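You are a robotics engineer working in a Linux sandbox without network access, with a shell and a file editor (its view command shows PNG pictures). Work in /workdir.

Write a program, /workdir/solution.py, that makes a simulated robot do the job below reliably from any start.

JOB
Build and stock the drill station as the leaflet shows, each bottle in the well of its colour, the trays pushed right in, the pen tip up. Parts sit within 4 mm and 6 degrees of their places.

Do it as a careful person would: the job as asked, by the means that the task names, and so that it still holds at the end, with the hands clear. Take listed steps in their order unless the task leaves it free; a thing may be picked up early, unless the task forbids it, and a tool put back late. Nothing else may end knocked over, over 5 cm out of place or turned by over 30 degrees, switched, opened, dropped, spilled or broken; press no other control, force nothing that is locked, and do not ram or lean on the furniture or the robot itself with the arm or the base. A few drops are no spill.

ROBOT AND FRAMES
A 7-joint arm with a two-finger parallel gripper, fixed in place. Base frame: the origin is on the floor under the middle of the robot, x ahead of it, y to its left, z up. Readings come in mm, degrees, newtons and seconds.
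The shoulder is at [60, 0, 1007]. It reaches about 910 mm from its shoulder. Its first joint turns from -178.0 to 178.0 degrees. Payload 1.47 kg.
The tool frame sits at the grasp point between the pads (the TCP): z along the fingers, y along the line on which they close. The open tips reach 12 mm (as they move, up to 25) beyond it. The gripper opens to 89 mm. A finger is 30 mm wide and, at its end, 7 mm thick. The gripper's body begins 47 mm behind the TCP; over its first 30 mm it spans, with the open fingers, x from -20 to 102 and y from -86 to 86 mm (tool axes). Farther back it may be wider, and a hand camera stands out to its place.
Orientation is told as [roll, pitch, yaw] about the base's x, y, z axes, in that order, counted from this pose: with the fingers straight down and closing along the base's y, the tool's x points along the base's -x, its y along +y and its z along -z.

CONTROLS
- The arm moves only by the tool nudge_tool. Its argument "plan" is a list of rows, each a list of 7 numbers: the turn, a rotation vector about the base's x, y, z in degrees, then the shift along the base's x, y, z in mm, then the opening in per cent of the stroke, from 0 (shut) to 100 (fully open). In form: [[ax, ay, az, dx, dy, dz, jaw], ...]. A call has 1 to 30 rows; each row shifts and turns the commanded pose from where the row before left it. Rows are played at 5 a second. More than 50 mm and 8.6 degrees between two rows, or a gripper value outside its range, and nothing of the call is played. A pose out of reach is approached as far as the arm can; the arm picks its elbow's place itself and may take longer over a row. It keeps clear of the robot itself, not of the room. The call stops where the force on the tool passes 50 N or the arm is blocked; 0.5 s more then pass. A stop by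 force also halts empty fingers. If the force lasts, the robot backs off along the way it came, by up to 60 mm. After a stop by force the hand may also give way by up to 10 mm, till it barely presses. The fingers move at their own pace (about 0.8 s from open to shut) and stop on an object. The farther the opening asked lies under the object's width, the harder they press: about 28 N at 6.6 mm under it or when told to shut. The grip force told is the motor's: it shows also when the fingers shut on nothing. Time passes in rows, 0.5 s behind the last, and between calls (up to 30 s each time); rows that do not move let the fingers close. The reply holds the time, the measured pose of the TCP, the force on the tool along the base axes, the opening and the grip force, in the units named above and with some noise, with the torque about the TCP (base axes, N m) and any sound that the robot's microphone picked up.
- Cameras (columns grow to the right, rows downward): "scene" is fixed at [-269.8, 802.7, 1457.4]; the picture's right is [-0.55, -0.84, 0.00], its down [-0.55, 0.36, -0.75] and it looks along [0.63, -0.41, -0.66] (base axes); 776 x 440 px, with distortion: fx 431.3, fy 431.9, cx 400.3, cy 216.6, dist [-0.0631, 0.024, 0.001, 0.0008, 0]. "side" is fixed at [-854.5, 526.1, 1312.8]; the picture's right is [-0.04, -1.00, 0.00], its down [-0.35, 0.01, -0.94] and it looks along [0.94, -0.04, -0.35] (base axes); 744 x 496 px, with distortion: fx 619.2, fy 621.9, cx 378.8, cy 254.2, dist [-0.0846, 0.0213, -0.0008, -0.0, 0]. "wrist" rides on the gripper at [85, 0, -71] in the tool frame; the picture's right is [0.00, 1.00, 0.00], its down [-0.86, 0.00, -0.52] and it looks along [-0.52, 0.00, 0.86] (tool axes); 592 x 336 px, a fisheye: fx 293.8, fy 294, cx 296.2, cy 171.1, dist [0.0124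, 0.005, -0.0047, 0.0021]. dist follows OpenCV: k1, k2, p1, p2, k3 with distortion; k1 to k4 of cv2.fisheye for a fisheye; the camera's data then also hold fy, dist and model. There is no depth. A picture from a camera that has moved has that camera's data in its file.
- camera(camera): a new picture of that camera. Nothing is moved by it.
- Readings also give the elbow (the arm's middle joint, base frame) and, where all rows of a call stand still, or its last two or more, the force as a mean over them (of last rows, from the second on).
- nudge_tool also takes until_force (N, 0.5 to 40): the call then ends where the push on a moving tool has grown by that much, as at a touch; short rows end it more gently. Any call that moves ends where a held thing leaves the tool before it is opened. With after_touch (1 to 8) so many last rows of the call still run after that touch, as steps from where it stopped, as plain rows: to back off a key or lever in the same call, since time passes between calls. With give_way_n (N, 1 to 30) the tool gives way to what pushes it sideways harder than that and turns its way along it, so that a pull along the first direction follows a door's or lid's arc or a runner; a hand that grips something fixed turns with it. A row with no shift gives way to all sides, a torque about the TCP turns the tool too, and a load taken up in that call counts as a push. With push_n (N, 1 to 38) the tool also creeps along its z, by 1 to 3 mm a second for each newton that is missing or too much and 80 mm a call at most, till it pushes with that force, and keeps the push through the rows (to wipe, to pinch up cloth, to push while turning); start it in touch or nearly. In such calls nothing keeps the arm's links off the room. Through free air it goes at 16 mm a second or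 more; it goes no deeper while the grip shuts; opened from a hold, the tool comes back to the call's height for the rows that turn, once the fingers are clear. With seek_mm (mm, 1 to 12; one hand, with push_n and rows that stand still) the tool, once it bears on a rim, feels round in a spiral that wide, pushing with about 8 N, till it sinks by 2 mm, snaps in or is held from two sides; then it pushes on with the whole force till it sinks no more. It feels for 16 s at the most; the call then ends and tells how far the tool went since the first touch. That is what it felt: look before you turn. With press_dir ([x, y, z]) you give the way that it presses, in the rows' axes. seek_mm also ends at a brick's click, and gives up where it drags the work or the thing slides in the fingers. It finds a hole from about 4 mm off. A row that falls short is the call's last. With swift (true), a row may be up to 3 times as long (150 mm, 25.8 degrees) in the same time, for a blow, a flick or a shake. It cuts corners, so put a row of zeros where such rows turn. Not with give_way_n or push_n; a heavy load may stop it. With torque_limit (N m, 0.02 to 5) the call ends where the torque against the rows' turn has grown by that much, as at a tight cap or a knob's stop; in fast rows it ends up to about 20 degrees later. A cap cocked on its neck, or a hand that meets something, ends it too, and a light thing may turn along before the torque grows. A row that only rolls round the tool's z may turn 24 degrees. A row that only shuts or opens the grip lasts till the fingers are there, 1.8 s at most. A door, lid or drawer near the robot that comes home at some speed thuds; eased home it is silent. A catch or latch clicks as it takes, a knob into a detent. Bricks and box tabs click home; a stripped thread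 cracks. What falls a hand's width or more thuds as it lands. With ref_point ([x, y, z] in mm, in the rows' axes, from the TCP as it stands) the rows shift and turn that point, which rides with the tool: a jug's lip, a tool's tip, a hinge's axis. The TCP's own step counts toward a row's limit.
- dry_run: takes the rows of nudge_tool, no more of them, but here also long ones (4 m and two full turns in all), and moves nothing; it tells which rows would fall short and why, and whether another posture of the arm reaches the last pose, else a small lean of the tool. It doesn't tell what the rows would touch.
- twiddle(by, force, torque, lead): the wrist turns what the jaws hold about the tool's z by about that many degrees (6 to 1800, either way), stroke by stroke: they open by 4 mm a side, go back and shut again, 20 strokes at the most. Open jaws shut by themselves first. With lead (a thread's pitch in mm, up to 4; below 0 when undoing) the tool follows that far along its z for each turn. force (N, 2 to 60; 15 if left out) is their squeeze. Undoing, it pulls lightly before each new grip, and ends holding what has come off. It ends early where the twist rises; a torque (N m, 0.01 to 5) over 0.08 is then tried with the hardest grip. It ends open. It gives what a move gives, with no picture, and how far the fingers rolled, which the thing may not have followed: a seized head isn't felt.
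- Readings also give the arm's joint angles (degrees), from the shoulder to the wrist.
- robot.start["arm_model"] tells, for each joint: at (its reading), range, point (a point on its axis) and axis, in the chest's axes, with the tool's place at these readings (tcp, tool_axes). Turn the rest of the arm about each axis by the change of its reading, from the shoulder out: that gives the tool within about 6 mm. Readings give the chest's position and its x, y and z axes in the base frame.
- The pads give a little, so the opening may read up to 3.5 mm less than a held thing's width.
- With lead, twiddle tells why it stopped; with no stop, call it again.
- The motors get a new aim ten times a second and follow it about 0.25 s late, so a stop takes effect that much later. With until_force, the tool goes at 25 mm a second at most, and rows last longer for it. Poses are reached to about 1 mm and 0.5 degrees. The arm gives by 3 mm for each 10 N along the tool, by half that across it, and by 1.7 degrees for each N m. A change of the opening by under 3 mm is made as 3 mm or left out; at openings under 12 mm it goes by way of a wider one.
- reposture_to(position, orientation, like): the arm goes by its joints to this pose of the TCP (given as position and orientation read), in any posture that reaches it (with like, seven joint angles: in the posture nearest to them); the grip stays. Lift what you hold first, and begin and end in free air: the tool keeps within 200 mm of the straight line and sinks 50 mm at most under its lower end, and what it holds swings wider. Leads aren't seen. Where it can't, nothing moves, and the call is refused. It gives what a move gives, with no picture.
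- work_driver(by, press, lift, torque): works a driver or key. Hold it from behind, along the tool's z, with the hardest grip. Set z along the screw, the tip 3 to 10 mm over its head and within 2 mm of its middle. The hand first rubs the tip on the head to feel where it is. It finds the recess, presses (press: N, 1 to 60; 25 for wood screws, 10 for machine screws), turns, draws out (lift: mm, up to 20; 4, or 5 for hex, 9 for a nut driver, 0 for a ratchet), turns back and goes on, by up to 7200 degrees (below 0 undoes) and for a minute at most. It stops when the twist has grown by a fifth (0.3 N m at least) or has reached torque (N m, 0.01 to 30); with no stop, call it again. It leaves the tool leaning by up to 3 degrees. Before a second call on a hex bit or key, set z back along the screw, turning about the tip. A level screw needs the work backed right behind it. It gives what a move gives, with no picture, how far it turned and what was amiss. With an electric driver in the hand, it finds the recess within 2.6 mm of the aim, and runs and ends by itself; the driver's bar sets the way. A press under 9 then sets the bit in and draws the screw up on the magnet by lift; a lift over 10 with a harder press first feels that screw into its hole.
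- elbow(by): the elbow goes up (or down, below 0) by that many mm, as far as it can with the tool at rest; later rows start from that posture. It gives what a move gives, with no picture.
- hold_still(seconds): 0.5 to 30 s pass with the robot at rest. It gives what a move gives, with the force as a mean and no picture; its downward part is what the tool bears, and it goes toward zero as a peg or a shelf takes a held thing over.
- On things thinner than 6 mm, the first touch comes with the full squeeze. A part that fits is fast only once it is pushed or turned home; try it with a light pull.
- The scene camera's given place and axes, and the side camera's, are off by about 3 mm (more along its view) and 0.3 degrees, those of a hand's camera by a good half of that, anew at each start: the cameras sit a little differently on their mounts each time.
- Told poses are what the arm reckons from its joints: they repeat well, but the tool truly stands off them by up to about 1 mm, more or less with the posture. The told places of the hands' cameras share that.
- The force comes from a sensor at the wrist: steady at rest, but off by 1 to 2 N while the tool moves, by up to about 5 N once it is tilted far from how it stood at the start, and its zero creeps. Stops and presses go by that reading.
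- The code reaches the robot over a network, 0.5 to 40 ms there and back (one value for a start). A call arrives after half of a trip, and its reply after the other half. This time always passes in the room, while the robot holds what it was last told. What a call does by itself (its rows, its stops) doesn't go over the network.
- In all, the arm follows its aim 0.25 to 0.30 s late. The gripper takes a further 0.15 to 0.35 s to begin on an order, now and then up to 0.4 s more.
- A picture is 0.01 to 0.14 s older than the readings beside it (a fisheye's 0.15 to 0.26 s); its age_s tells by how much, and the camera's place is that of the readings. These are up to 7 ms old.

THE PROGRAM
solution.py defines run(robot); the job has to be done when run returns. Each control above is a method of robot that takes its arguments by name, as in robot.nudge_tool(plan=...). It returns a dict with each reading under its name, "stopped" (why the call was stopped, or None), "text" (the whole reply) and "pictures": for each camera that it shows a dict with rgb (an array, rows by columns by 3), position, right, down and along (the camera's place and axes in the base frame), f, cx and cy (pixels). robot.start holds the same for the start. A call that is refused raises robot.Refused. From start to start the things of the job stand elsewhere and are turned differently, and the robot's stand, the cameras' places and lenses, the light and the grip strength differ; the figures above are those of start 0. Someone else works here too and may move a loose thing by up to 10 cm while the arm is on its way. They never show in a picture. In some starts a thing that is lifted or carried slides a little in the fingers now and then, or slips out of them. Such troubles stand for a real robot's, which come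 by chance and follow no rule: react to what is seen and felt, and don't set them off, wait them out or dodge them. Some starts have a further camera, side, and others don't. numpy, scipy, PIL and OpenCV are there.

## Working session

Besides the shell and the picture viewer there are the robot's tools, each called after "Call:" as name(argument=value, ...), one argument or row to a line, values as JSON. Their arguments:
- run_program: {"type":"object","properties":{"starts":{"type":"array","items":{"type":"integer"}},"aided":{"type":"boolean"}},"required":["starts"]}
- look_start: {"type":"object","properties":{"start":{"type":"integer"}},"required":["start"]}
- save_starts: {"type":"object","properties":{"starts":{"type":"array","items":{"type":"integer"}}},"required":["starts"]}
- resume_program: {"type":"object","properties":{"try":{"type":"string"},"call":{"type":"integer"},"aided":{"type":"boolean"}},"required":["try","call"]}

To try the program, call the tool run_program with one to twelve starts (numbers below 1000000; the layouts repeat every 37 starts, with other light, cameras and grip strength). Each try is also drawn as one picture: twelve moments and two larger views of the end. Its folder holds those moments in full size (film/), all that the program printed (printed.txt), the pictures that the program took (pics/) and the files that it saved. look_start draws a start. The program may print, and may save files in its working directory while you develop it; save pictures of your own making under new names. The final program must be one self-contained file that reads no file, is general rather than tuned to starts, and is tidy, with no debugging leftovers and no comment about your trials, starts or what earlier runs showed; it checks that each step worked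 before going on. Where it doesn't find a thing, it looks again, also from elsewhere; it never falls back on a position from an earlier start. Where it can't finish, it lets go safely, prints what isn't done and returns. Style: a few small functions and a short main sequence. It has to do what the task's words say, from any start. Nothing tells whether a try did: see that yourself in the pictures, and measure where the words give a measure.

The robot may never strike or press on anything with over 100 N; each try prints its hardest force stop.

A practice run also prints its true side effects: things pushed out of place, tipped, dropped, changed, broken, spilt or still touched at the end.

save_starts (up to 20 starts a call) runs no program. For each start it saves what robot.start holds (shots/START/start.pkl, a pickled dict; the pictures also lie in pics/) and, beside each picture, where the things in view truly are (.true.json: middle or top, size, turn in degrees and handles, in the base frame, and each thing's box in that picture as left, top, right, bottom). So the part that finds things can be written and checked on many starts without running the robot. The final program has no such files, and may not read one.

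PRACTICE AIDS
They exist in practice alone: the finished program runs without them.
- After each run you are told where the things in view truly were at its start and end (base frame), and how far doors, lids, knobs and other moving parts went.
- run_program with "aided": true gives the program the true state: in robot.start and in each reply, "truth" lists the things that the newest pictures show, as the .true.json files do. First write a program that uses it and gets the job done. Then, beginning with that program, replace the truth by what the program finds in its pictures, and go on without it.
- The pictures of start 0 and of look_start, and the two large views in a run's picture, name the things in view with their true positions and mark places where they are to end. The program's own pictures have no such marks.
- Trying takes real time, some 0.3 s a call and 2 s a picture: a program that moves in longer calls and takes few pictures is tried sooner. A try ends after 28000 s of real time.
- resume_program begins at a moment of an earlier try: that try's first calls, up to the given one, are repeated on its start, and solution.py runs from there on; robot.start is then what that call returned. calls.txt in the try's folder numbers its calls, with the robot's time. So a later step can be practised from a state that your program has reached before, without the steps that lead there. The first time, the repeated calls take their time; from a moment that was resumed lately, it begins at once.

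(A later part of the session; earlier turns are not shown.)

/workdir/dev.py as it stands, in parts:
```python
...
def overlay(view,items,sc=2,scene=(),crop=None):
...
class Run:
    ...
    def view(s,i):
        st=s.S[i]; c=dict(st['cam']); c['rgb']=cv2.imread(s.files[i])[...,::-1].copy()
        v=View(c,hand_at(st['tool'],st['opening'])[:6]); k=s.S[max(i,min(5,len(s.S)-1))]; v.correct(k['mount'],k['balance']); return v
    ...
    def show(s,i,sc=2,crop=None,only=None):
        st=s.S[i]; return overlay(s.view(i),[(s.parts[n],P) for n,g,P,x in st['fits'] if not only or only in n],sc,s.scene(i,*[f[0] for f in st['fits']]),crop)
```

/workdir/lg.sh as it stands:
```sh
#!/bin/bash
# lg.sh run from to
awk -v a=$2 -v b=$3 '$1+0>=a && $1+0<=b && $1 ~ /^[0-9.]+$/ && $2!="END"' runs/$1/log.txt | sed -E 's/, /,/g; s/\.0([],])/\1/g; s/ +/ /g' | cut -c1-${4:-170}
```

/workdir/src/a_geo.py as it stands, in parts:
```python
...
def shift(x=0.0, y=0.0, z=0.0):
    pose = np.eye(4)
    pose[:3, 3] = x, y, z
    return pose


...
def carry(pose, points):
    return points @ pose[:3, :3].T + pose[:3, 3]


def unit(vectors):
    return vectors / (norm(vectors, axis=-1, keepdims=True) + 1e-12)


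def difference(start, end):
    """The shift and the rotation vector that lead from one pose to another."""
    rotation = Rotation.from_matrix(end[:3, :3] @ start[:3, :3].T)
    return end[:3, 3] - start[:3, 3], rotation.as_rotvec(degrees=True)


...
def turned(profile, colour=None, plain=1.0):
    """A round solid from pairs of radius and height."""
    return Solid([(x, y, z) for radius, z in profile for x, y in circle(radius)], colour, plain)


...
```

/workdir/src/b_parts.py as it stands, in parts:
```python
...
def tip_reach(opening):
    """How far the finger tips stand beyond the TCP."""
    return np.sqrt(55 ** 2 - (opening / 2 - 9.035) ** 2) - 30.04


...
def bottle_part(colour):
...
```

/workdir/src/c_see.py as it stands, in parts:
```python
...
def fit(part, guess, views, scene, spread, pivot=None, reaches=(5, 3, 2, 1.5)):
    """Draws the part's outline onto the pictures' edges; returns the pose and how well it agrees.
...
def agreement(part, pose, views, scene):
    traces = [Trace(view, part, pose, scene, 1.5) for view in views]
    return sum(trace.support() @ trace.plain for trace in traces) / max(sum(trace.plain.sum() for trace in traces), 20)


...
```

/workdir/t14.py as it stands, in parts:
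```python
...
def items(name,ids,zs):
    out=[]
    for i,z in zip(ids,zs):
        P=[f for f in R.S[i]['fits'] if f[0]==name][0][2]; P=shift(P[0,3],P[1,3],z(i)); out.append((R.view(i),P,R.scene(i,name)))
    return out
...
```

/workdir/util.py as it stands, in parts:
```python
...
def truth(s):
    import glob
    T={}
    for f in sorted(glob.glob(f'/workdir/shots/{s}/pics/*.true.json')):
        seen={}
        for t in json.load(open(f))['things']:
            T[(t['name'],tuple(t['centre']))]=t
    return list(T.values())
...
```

View /workdir/v/a.png

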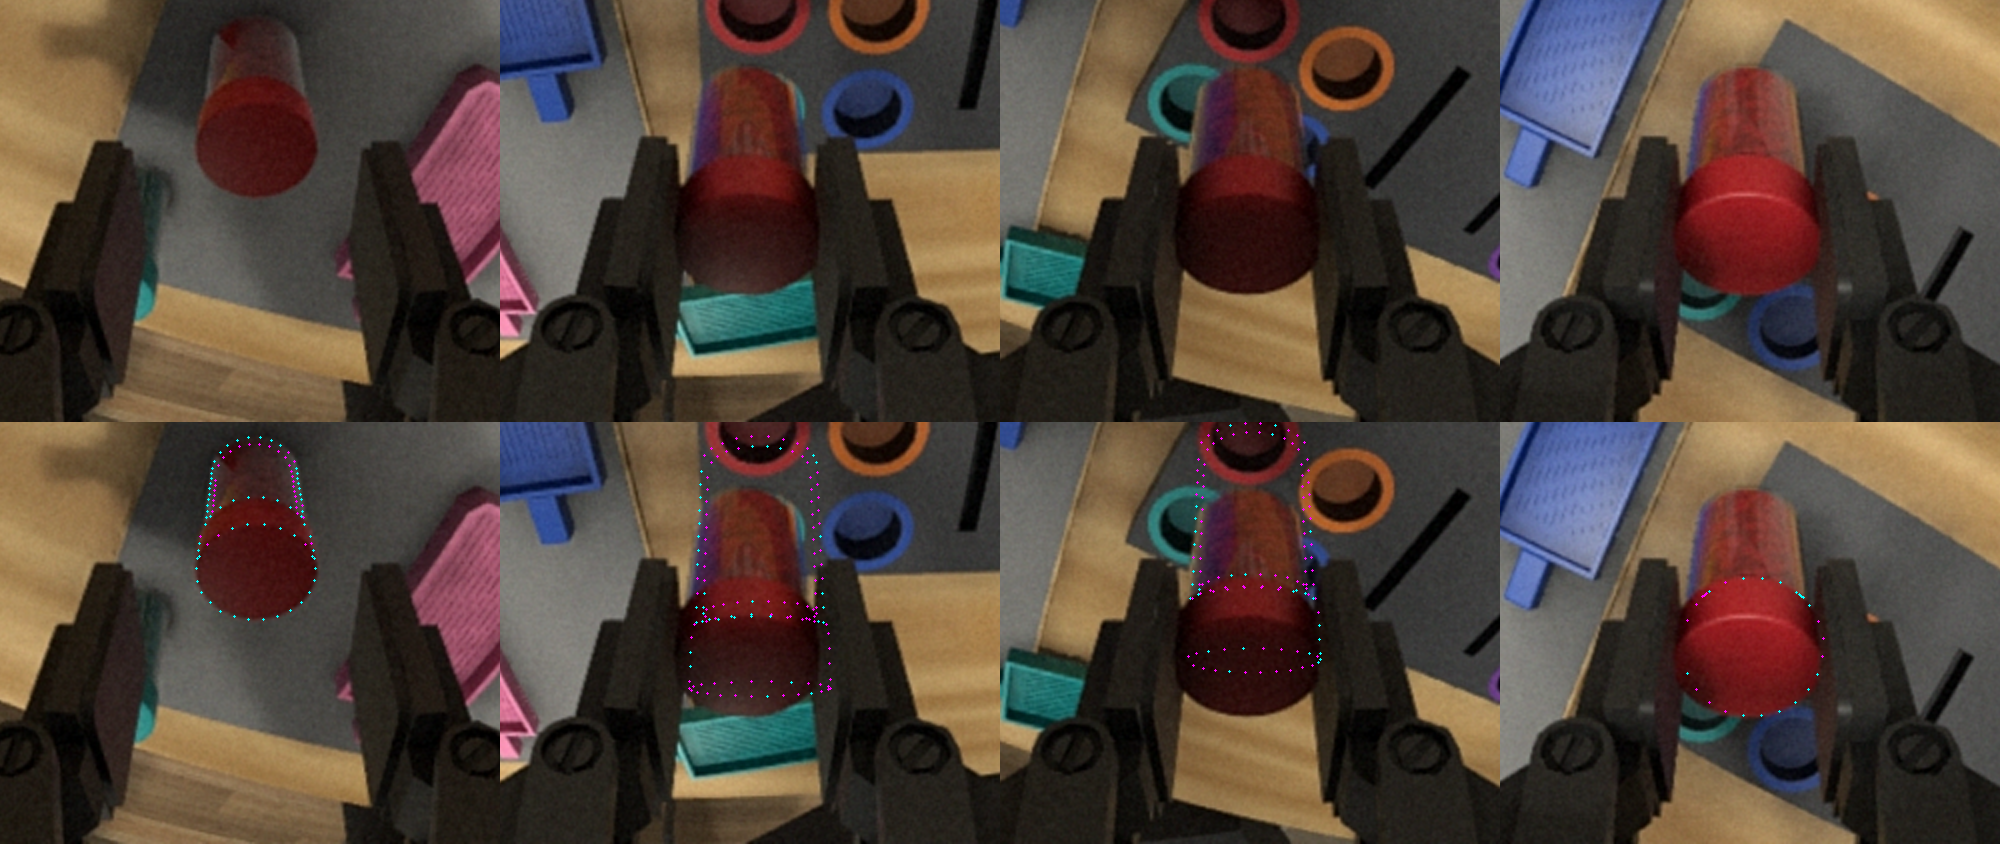

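```bash
cd /workdir; cat > t32.py <<'EOF'
from dev import *
def cases(pattern):
    for d in sorted(glob.glob('runs/'+pattern)):
        R=Run(d[5:]); prev=None
        for i,st in enumerate(R.S):
            if st['held'] and st['why']=='line_up':
                yield R,i,st,(i>0 and R.S[i-1]['why']=='take')
if __name__=='__main__':
  import collections; sc=collections.defaultdict(list)
  for R,i,st,first in cases(sys.argv[1]):
    F=[f for f in st['fits'] if f[0]==st['held']]; part=R.parts[st['held']]
    if not F: continue
    best=max([(F[0][2],F[0][3]+.08)]+[(f[2],f[3]) for f in F[1:]],key=lambda e:e[1])
    tips=shift(z=tip_reach(st['opening'])-6); c=inv(st['hold'])@tips
    D=inv(tips)@inv(st['tool'])@best[0]@c; o,r=difference(np.eye(4),D)
    if part.period==0: ax=st['hold'][:3,2]; r=r-ax*(r@ax)
    sc[st['held'].split()[-1]].append(F[0][3])
    if norm(o)>2.2 or norm(r)>2.5: print(R.d[-8:],i,st['held'],'first' if first else '','s0 %.2f best %.2f'%(F[0][3],best[1]),o.round(1),r.round(1))
  for k,v in sc.items(): print(k,len(v),np.percentile(v,[0,10,50,90]).round(2))
EOF
python t32.py '017_*'
```

```text
_start14 85 yellow tray first s0 0.30 best 0.73 [-7.5  0.5  0.1] [-0.   0.2 -0.2]
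7_start3 21 orange bottle first s0 0.73 best 0.81 [-2.5 -0.4 -0.8] [-0.1  0.8 -0.1]
_start30 36 blue bottle first s0 0.76 best 0.84 [-2.3 -0.  -0. ] [-0.  2. -0.]
_start30 58 right side  s0 0.62 best 0.70 [-1.1 -0.3  1.3] [-0.2 -4.3  0.4]
_start30 59 right side  s0 0.78 best 0.86 [-0.7  0.2 -0.5] [ 0.1 -5.1 -0.1]
_start34 56 pink bottle first s0 0.48 best 0.59 [-0.5  0.7 -0.1] [  0.  -35.4   0. ]
_start34 59 pink bottle  s0 0.55 best 0.74 [-3.7 -0.4  6.1] [0.  0.1 0. ]
_start36 72 blue tray  s0 0.65 best 0.73 [-1.6 -1.   1.9] [ 0.  -2.   0.1]
7_start7 11 red bottle first s0 0.31 best 0.42 [-4.8 -0.5  5. ] [ 0.  -0.1  0. ]
7_start7 12 red bottle  s0 0.49 best 0.73 [ 1.9 -0.2  2.2] [  0.  -34.8  -0. ]
7_start7 15 red bottle  s0 0.55 best 0.68 [ 5.  -0.6 -4.7] [-0.  -0.4 -0. ]
7_start7 21 red bottle first s0 0.37 best 0.52 [-3.5 -0.5  6.6] [-0.1  0.1  0.1]
7_start7 31 red bottle first s0 0.39 best 0.58 [-3.7 -0.5  6.5] [-0.2 -0.6  0.2]
bottle 178 [0.31 0.56 0.71 0.81]
side 26 [0.62 0.8  0.87 0.9 ]
back 10 [0.8  0.85 0.93 0.96]
roof 10 [0.82 0.83 0.89 0.93]
tray 37 [0.3  0.64 0.91 0.98]
pen 6 [0.54 0.55 0.58 0.79]
pot 6 [0.86 0.87 0.89 0.92]
```

```bash
cd /workdir; python - <<'EOF'
from t32 import *
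C=[]
for R,i,st,first in cases('017_*'):
    F=[f for f in st['fits'] if f[0]==st['held']]
    if F and first and ('bottle' in st['held'] or 'pen' in st['held']): C.append((F[0][3],R,i,st,F[0]))
C.sort(key=lambda c:c[0]); ims=[]
for s,R,i,st,f in C[:12]:
    v=R.view(i); im=overlay(v,[(R.parts[f[0]],f[2])],3)[400:950,720:1060].copy(); cv2.putText(im,'%s %d %.2f'%(R.d[-3:],i,s),(5,20),0,.6,(255,255,255),2); ims.append(im)
cv2.imwrite('v/a.png',np.vstack([np.hstack(ims[:6]),np.hstack(ims[6:])])[...,::-1])
EOF
```

```text
(no output)
```

View /workdir/v/a.png

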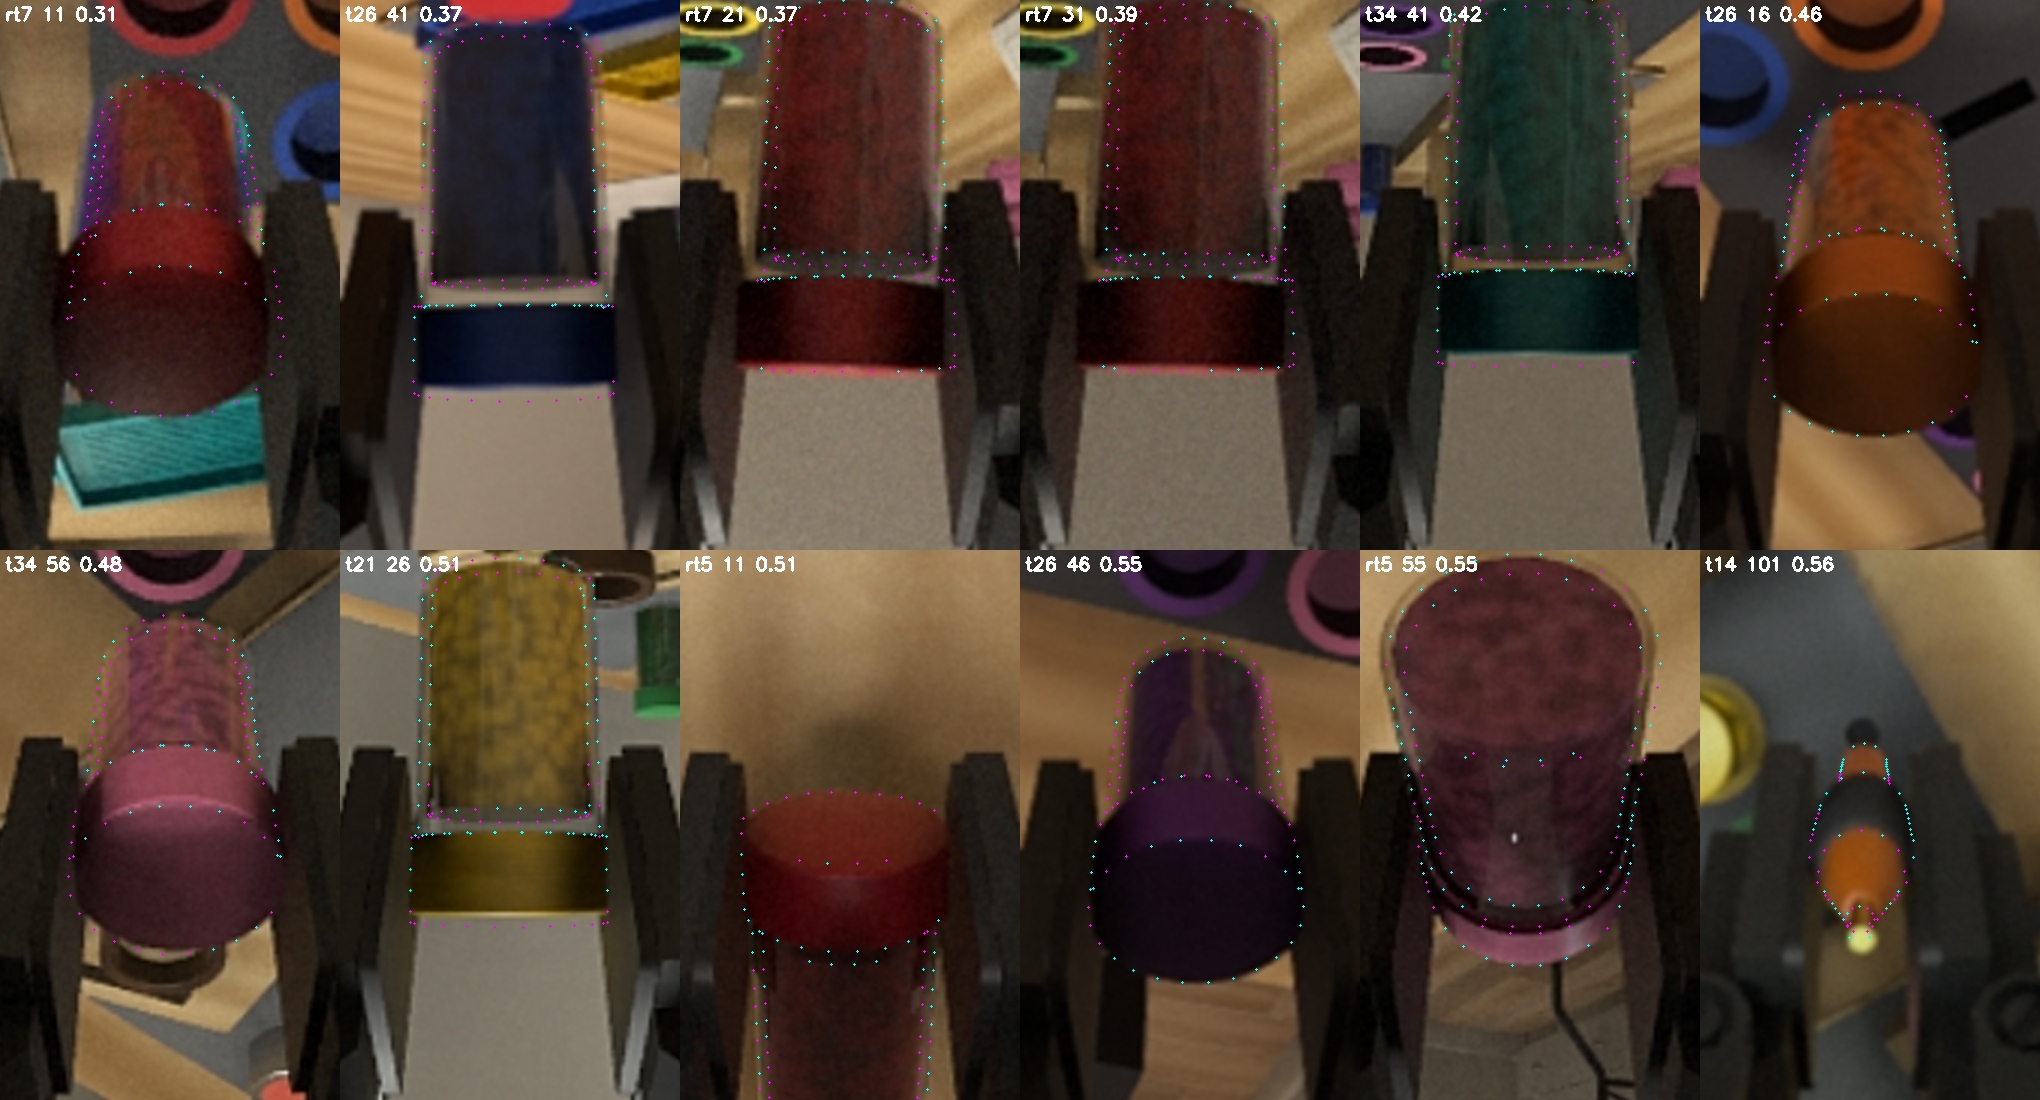

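```bash
cd /workdir; python - <<'EOF'
from t32 import *
ims=[]
for d in sorted(glob.glob('runs/017_*')):
    R=Run(d[5:]); m=R.S[8]['mount']; o,r=difference(np.eye(4),m)
    # lateral offset of held things
    ys=[]
    for i,st in enumerate(R.S):
        if st['held'] and st['why']=='line_up' and R.S[i-1]['why']=='take' and len(ys)<5:
            part=R.parts[st['held']]; v=R.view(i); tips=st['tool']@shift(z=tip_reach(st['opening'])-6)
            P,s=fit(part,st['tool']@st['hold'],[v],[],(3,6,3,.5,4,1.5),tips,reaches=(6,5,3,2,1.5))
            ys.append(((inv(st['tool'])@P@inv(st['hold'])@shift(z=15))[1,3].round(1),round(s,2)))
    sc=[agreement(R.parts['base'],R.S[8]['poses']['base'],[R.view(i)],[]) for i in range(4)]
    print(d[-7:],o.round(1),r.round(2),np.round(sc,2),[(float(a),float(b)) for a,b in ys])
R=Run('017_start7')
b=R.parts['base']; P=R.S[8]['poses']['base']
ims=[overlay(R.view(i),[(b,P)],2)[:,100:1084] for i in range(4)]
cv2.imwrite('v/a.png',np.vstack([np.hstack(ims[:2]),np.hstack(ims[2:])])[...,::-1])
EOF
```

```text
_start0 [1.6 1.2 1.2] [-0.04 -0.06  0.01] [0.99 0.98 0.99 0.99] [(-1.1, 0.69), (-0.3, 0.75), (-0.2, 0.97), (0.0, 0.68), (-0.7, 0.66)]
_start1 [-0.8 -0.2  2.2] [ 0.07  0.17 -0.03] [0.99 0.95 1.   1.  ] [(0.2, 0.72), (0.4, 0.78), (0.7, 0.8), (-0.2, 0.72), (-0.4, 0.67)]
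start14 [ 0.8  0.6 -2.8] [-0.08  0.08  0.  ] [0.97 0.91 0.87 0.91] [(-0.1, 0.71), (-0.0, 0.7), (-0.0, 0.96), (0.4, 0.67), (0.1, 0.65)]
start16 [ 0.7 -0.7 -2.3] [-0.09 -0.06 -0.02] [0.92 0.94 0.95 0.97] [(-0.1, 0.75)]
start21 [ 0.4  0.4 -2.7] [0.03 0.06 0.02] [1.   0.99 1.   1.  ] [(0.1, 0.71), (-0.8, 0.8), (0.4, 0.73), (-0.3, 0.5), (-0.1, 0.73)]
start26 [-0.2 -0.9 -0.4] [0.05 0.02 0.02] [1.   0.97 0.96 0.99] [(0.1, 0.68), (1.9, 0.71), (0.5, 0.68), (0.9, 0.64), (0.2, 0.71)]
_start3 [-0.5  1.9  3.4] [-0.03  0.02 -0.03] [0.97 0.87 0.87 0.9 ] [(-0.5, 0.65), (0.5, 0.69), (-0.5, 0.76), (0.8, 0.92), (-0.8, 0.59)]
start30 [ 0.3  1.8 -1. ] [-0.04  0.03 -0.  ] [0.99 0.93 0.94 0.98] [(-0.1, 0.72), (0.2, 0.72), (-0.6, 0.95), (0.4, 0.65), (0.4, 0.71)]
start34 [-1.1  2.2 -0.7] [-0.09  0.11  0.  ] [0.99 0.98 0.97 1.  ] [(1.0, 0.77), (0.9, 0.75), (0.6, 0.72), (1.2, 0.67), (1.0, 0.83)]
start36 [-0.9  1.7  6.4] [-0.01  0.03 -0.01] [1.   0.96 0.94 0.99] [(1.3, 0.68), (0.4, 0.73), (-0.7, 0.93), (0.0, 0.68), (0.5, 0.74)]
_start5 [ 0.7  0.  -0.3] [-0.01  0.11  0.05] [1.   0.98 0.98 0.99] [(0.6, 0.53), (0.4, 0.7), (0.1, 0.75), (0.1, 0.74), (1.1, 0.6)]
_start7 [-1.7  1.7  1. ] [-0.05  0.17 -0.03] [0.97 0.44 0.44 0.99] [(-2.5, 0.68), (-1.6, 0.48), (-1.6, 0.51)]
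```

View /workdir/v/a.png

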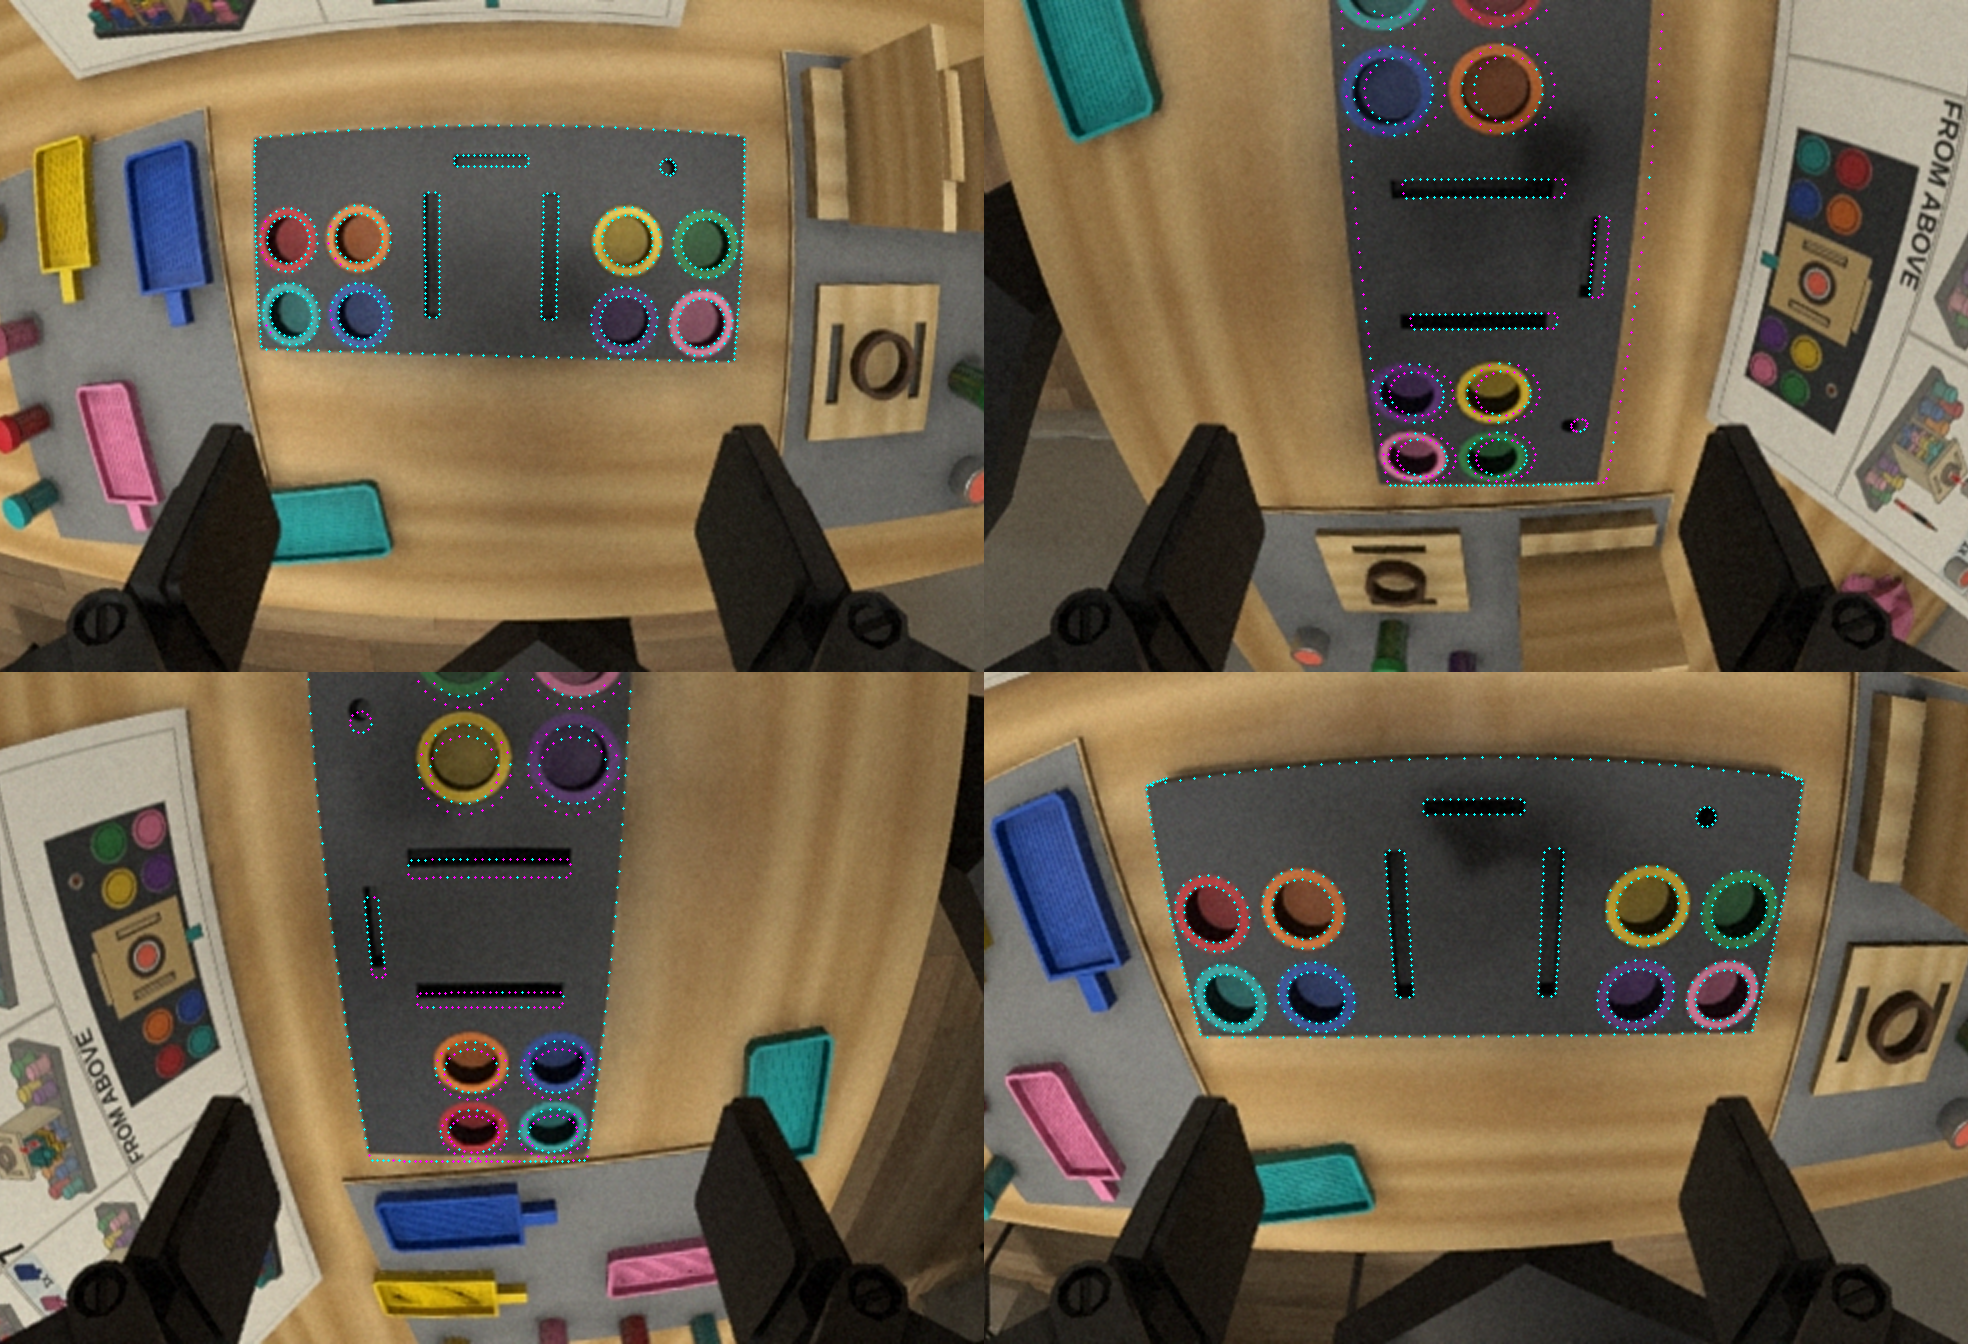

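```bash
cd /workdir; cat > t33.py <<'EOF'
from t32 import *
C=[]
for d in sorted(glob.glob('runs/017_*')):
    if d.endswith('rt7'): continue
    R=Run(d[5:])
    for i,st in enumerate(R.S):
        F=[f for f in st['fits'] if 'bottle' in f[0]]
        if F and ((st['why']=='line_up' and R.S[i-1]['why']=='take') or (st['why']=='take' and R.S[i-1]['why']=='take')):
            C.append((R.view(i),F[0],st,d))
side=[c for c in C if abs(unit(c[0].pose[:3,3]-carry(c[1][2],np.array([0,0,44])))@c[1][2][:3,2])<.35]
rest=[c for c in C if not any(c is s for s in side)][::4]; print(len(side),len(rest))
def model(colour,z0,z1,r,b0,b1,rb,rg):
    p=bottle_part(colour) if colour not in M else M[colour]; M[colour]=p
    p.solids=[turned([(rb,b0),(rb,b1)],colour,plain=.25),turned([(r,z0),(r,z1)],colour)]; p.marks=[turned([(rg,0),(rg,z0)],plain=.15)]; return p
M={}
def ev(*P):
    out=[]
    for G in (side,rest):
        out.append(np.mean([fit(model(f[0].split()[0],*P),f[2],[v],[],(3,3,3,2,2,2),reaches=(2,1.5,1.5))[1] for v,f,st,d in G]))
    print(P,np.round(out,3),flush=True)
for P in eval(sys.argv[1]): ev(*P)
EOF
time python t33.py "[(38.3,50.7,14.3,1.5,35,11.8,13.3),(38.3,49.3,14.3,1.5,35,11.8,13.3),(39,50,14.3,1.5,35,11.8,13.3),(39,50,14,1.5,35,11.8,13.3),(39,50,14,1.5,36,11.8,13),(39,50,13.7,1.5,36,11.8,13),(38,50,14,1.5,35,11.8,13),(40,50,14,1.5,37,11.8,13),(39,50,14,1.5,36,11.4,13)]"
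```

```text
7 45
(38.3, 50.7, 14.3, 1.5, 35, 11.8, 13.3) [0.485 0.728]
(38.3, 49.3, 14.3, 1.5, 35, 11.8, 13.3) [0.671 0.729]
(39, 50, 14.3, 1.5, 35, 11.8, 13.3) [0.679 0.742]
(39, 50, 14, 1.5, 35, 11.8, 13.3) [0.702 0.71 ]
(39, 50, 14, 1.5, 36, 11.8, 13) [0.686 0.698]
(39, 50, 13.7, 1.5, 36, 11.8, 13) [0.68  0.575]
(38, 50, 14, 1.5, 35, 11.8, 13) [0.505 0.704]
(40, 50, 14, 1.5, 37, 11.8, 13) [0.618 0.618]
(39, 50, 14, 1.5, 36, 11.4, 13) [0.681 0.701]
real	0m22.921s
user	0m21.998s
sys	0m0.885s
```

```bash
cd /workdir; python t33.py "[(39,50,14.15,1.5,35,11.8,13.3),(39,50,14.3,1.5,35.5,12.1,13.3),(39,50,14.3,1,35.5,11.8,13.3),(39,50,14.3,2,35,11.8,13.3),(39,50,14.3,1.5,34.5,11.8,13.3),(39,50,14.3,1.5,35,11.8,13.6),(38.7,49.8,14.3,1.5,35,11.8,13.3),(39,50.3,14.3,1.5,35,11.8,13.3),(39.3,50.3,14.3,1.5,35.5,11.8,13.3),(39,50,14.5,1.5,35,11.8,13.3)]"; grep -h "bottle" all_truth.txt | head -3; python - <<'EOF'
from util import *
import collections
c=collections.Counter()
for s in range(37):
    try:
        for t in truth(s): c[(t['name'].split()[-1],tuple(t['size']))]+=1
    except Exception as e: pass
print(c)
EOF
```

```text
7 45
(39, 50, 14.15, 1.5, 35, 11.8, 13.3) [0.69  0.725]
(39, 50, 14.3, 1.5, 35.5, 12.1, 13.3) [0.674 0.741]
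(39, 50, 14.3, 1, 35.5, 11.8, 13.3) [0.697 0.744]
(39, 50, 14.3, 2, 35, 11.8, 13.3) [0.668 0.739]
(39, 50, 14.3, 1.5, 34.5, 11.8, 13.3) [0.674 0.742]
(39, 50, 14.3, 1.5, 35, 11.8, 13.6) [0.68  0.736]
(38.7, 49.8, 14.3, 1.5, 35, 11.8, 13.3) [0.669 0.74 ]
(39, 50.3, 14.3, 1.5, 35, 11.8, 13.3) [0.624 0.745]
(39.3, 50.3, 14.3, 1.5, 35.5, 11.8, 13.3) [0.698 0.745]
(39, 50, 14.5, 1.5, 35, 11.8, 13.3) [0.656 0.743]
    red drill bottle [92.0, 666.0, 771.0] [29.0, 29.0, 51.0] 132.0 0 [746.0, 797.0] 
    orange drill bottle [652.0, 91.0, 771.0] [29.0, 29.0, 51.0] -45.0 0 [746.0, 797.0] 
    yellow drill bottle [213.0, 766.0, 771.0] [29.0, 29.0, 51.0] -51.0 0 [746.0, 797.0] 
Counter({('bottle', (29.0, 29.0, 51.0)): 259, ('tray', (56.0, 120.0, 12.0)): 148, ('side', (14.0, 96.0, 115.0)): 74, ('base', (286.0, 130.0, 22.0)): 37, ('back', (56.0, 6.0, 105.0)): 37, ('roof', (94.0, 100.0, 20.0)): 37})
```

```bash
cd /workdir; grep -n "PLAN right" runs/017_start30/log.txt | cut -c1-150; t=$(grep "PLAN right" runs/017_start30/log.txt | head -1 | awk '{print int($1)}'); ./lg.sh 017_start30 $t $((t+85)) | grep -v "search" | head -52
```

```text
290: 392.4 PLAN right side  lean 10/10 cost 7.6 w 8.0 [32.0, 44.0, -21.0, 62.0, 21.0, 67.0, 147.0] [40.0, 30.0, -0.0, 79.0, -1.0, 81.0, -6.0]
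 392.4 glide [-33,-13.1,176.6] err [0.1,-0.4,-0.7] [0,0,0] F [-0.3,0.2,-0.3] w 18.5 J0,0 
 392.4 fit track_base base pic 53 score 0.88 d [-0.3,0,-0] [0,-0,0]
 392.4 fit sits left side pic 53 score 0.87 d [-0,0.3,0.4] [0.1,0.1,-0.2]
 392.4 PLAN right side lean 10/10 cost 7.6 w 8.0 [32,44,-21,62,21,67,147] [40,30,-0,79,-1,81,-6]
 394.8 grip 24 -> 24.4 0.1 F [-0.3,-0.2,0]
 398.4 swing [262.9,59.3,177.3] err [0.3,-0.1,0.2] [0.3,-0.1,0.1] F [-0.3,-0.1,0.2] w 24.4 J[33,44,-22,63,22,67,146] dJ 1 
 398.4 fit take right side pic 54 score 0.85 d [0.5,0.4,-0.1] [-0,0,0.5]
 399.8 glide [263.2,59.9,176.5] err [0.1,0.1,-0.6] [0.2,-0.1,0.1] F [-0.2,-0.1,0] w 24.4 J21,145 
 402.5 glide [263,60,137.9] err [-0.1,0.1,0.8] [0.2,-0.1,0.1] F [-0.2,-0.3,0.2] w 24.4 J22,144 5 
 402.5 fit take right side pic 55 score 0.89 d [-0.2,0.3,-0.1] [-0,-0,-0]
 403.9 glide [263,60,137.8] err [0.1,-0.2,0.7] [0.2,-0.1,0] F [-0.1,-0.3,0.2] w 24.4 J22,144 
 408.5 glide [262.9,60.1,104.7] err [-0,-0,-0.2] [0.2,-0.1,0.1] F [-0.3,-0.2,0.2] w 24.4 J23,143 5 
 409.8 grip 0 -> 8.1 22.3 F [-0.3,-0.4,0.2]
 411.8 glide [262.8,60.1,125.6] err [-0.1,-0.1,0.7] [-0,-0.3,-0] F [-0.3,-0.3,-0.7] w 8.1 J22,144 
 412.9 glide [263.2,59.6,176.1] err [0.3,-0.5,-0.8] [-0.1,-0.2,0] F [0.1,-0.2,-0.9] w 8.1 J21,145 
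 415.3 swing [138.1,38.4,229.1] err [] [] F [-0.1,-0.4,-0.8] w 8.1 J[35,31,-9,72,10,74,70] dJ 1 
 417.5 swing [32.9,-3.6,176.8] err [-0.1,0.1,-0.2] [-0.1,-0.1,-0] F [-0.4,-0.3,-0.7] w 8.1 J[39,31,1,78,-2,81,-6] dJ 1 
 417.5 fit tried right side pic 56 score 0.86 d [0,0.8,-1.4] [-0.1,-0,-0.2]
 417.5 fit track_base base pic 56 score 0.90 d [0.3,0.2,-0] [-0,0,-0.1]
 418.9 glide [33.6,-4.4,177] err [0.6,-0.1,-0] [-0.1,-0.1,-0.2] F [-0.1,-0.2,-0.7] w 8.1 J-1,-5 
 421.6 glide [33.2,-4.3,126.3] err [0.3,-0,-0.5] [-0.2,-0.1,-0.2] F [0,-0.2,-0.6] w 8.1 J-2,-5 6 
 421.6 fit tried right side pic 57 score 0.79 d [-0.2,-0.1,-0.3] [-0.1,0,0.2]
 421.6 fit track_base base pic 57 score 0.86 d [-0.3,-0.2,0.1] [0,0,0]
 423.0 glide [32.8,-4.1,122.9] err [-0.3,0.3,-0.2] [-0.2,-0.1,-0.1] F [-0.2,-0.3,-0.4] w 8.1 J-2,-5 
 425.0 glide [33.4,-4.1,120.1] err [0.3,0.4,17] [-0.3,-0.1,-0.1] F [-0.3,-0.4,0.4] w 8.1 J-2,-5 5 STOP 7
 442.2 feel [32.5,-3,113.1] F [1.4,0,6] w 8.1 None | joints allow a turn about the tool's z of: [210,-190] / the tool went since the first touch: [0.2,1.1,-7.1]
 444.1 glide [32.4,-5,121.5] err [-0.1,-2,-5.6] [-0.1,0.2,1.2] F [0.4,-0.6,0.5] w 8.1 J-2,-6 
 444.1 SETBACK the right side does not go in
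 445.7 glide [31.5,-4.9,167.5] err [-0.9,0.1,-0.5] [-0.1,0.2,-0] F [-0.4,-0.3,-0.8] w 8.1 J-2,-6 
 445.7 ONWARD final [33,-8,0] lean 10
 446.7 swing [33.8,-4.7,177.4] err [0.6,-0.3,-0.7] [-0,0.2,0.2] F [-0.2,-0.3,-0.7] w 8.1 J[38,30,3,79,-2,81,-6] dJ 3 
 446.7 fit tried right side pic 58 score 0.62 d [-0.1,-4.6,-0.9] [-4.3,-0.3,-0.3]
 446.7 fit track_base base pic 58 score 0.90 d [-0.3,0,-0] [-0,-0,0]
 446.7 SETBACK the right side has shifted in the fingers
 448.8 glide [33.5,-3.9,178] err [0.1,0.6,-0.1] [-0,0.2,0.2] F [-0.3,-0.3,-0.8] w 8.1 J-2,-5 
 448.8 ONWARD final [33,-8,0] lean 5
 449.8 swing [33.2,-4.8,179.5] err [-0.3,-0.2,0.1] [-0.1,0,-0.1] F [-0.3,-0.3,-0.7] w 8.1 J[37,26,3,86,-2,74,-6] dJ 3 
 449.8 fit tried right side pic 59 score 0.78 d [0.1,-4.6,0.8] [-5.1,0.1,0.1]
 449.8 fit track_base base pic 59 score 0.91 d [0.2,-0.1,-0.1] [-0,-0,0]
 449.8 SETBACK the right side has shifted in the fingers
 451.2 glide [33,-4.5,179.6] err [-0.3,-0,0.1] [-0.1,0,-0.1] F [-0.2,-0.3,-0.7] w 8.1 J-1,-6 
 451.2 ONWARD PARK [27,-135,0] lean 0
 452.2 swing [34.8,3.2,232.5] err [] [] F [0.4,-0.2,-0.9] w 8.1 J[37,21,3,85,-2,74,-6] dJ 1 
 455.6 swing [61.1,176.4,371] err [] [] F [-0.3,-0.5,-0.6] w 8.1 J[23,25,25,87,72,2,7] dJ 1 
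 455.6 SETBACK a move was refused: it found no way there; nothing moved
 456.4 glide [60.9,176.3,370.9] err [-0.2,-0.5,-0.1] [-0.2,0.1,0.1] F [-0.2,-0.7,-0.6] w 8.1 J72,6 
 456.4 SETBACK a move was refused: it found no way there; nothing moved
 457.2 glide [60.9,176.3,370.9] err [-0.2,-0.5,-0.1] [-0.2,0.1,0.1] F [-0.2,-0.7,-0.6] w 8.1 J72,6 
 457.2 SETBACK a move was refused: it found no way there; nothing moved
 458.1 glide [60.9,176.3,370.9] err [-0.2,-0.5,-0.1] [-0.2,0.1,0.1] F [-0.2,-0.6,-0.6] w 8.1 J72,6 
 458.1 SETBACK the arm finds no way
 458.8 glide [60.9,176.3,370.9] err [-0.2,-0.5,-0.1] [-0.2,0.1,0.1] F [-0.2,-0.6,-0.6] w 8.1 J72,6 
```

```bash
cd /workdir; python - <<'EOF'
from dev import *
R=Run('017_start30')
ims=[R.show(i,3)[0:800,480:1300] for i in (57,58)]
cv2.imwrite('v/a.png',np.hstack(ims)[...,::-1])
EOF
grep -h -A3 "feel" runs/017_start*/log.txt | grep feel | sed -E 's/\| joints allow[^/]*//' | cut -c1-170
```

```text
 265.6    feel [-122.4, -44.3, 44.5] F [2.1, -4.9, 7.6] w 28.5 None / the tool went since the first touch: [-3.5, -1.0, -0.5]
 266.2    feel [-121.0, -45.9, 44.4] F [1.9, -7.5, 8.2] w 28.4 None / the tool went since the first touch: [-2.3, -3.4, -0.4]
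 309.7    feel [-70.8, -48.3, 43.5] F [0.0, 0.3, 0.7] w 28.4 stopped in row 3: it sank and bears again, or is held from two sides; the commanded pose is now the measured 
 364.5    feel [76.3, -47.2, 43.5] F [-0.1, -5.8, 9.0] w 28.4 None / the tool went since the first touch: [-2.7, -4.2, -0.5]
 398.6    feel [125.8, -47.7, 43.4] F [-0.3, 0.2, 0.6] w 28.4 stopped in row 3: it sank and bears again, or is held from two sides; the commanded pose is now the measured
 378.8    feel [75.9, -42.5, 44.1] F [-0.2, 0.2, 1.2] w 28.8 stopped in row 3: it sank and bears again, or is held from two sides; the commanded pose is now the measured 
 190.3    feel [-59.0, 2.9, 35.2] F [-0.5, -1.1, 1.6] w 28.3 stopped in row 3: it sank and bears again, or is held from two sides; the commanded pose is now the measured 
 339.2    feel [-121.1, -41.9, 43.4] F [-2.5, -3.0, 7.6] w 28.3 None / the tool went since the first touch: [0.6, 0.1, -1.0]
  94.8    feel [-120.8, 2.2, 44.3] F [-1.1, -0.1, 0.9] w 28.8 stopped in row 3: it sank and bears again, or is held from two sides; the commanded pose is now the measured
 242.4    feel [-121.5, -42.9, 44.5] F [-0.4, -0.4, 1.0] w 28.8 stopped in row 3: it sank and bears again, or is held from two sides; the commanded pose is now the measur
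 318.5    feel [76.9, -42.1, 44.5] F [-0.4, -0.3, 0.9] w 28.3 stopped in row 3: it sank and bears again, or is held from two sides; the commanded pose is now the measured
 442.2    feel [32.5, -3.0, 113.1] F [1.4, 0.0, 6.0] w 8.1 None / the tool went since the first touch: [0.2, 1.1, -7.1]
 456.9    feel [75.8, -42.6, 44.9] F [-0.6, -0.2, 1.4] w 28.8 stopped in row 3: it sank and bears again, or is held from two sides; the commanded pose is now the measured
 618.5    feel [-32.5, -8.2, 101.9] F [-2.1, 2.0, 5.4] w 8.0 None / the tool went since the first touch: [0.1, -1.6, -0.7]
 286.2    feel [-78.4, -45.4, 43.7] F [1.3, -1.1, 7.8] w 28.4 None / the tool went since the first touch: [-3.4, -1.0, -0.3]
 341.7    feel [76.6, -46.1, 43.4] F [-3.1, 2.2, 7.7] w 28.4 None / the tool went since the first touch: [-2.2, -3.8, -0.5]
 369.2    feel [-76.5, -42.9, 44.0] F [0.1, -0.4, 1.4] w 28.8 stopped in row 3: it sank and bears again, or is held from two sides; the commanded pose is now the measured
 408.5    feel [76.4, -42.2, 44.4] F [-0.3, -0.6, 1.5] w 28.4 stopped in row 3: it sank and bears again, or is held from two sides; the commanded pose is now the measured
 187.8    feel [-144.4, -3.4, 54.6] F [1.8, 2.4, 6.9] w 28.3 None / the tool went since the first touch: [3.0, -2.5, -0.7]
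 219.0    feel [-149.4, -1.1, 54.9] F [-1.4, 1.3, 7.4] w 28.3 None / the tool went since the first touch: [2.0, 2.6, 0.0]
```

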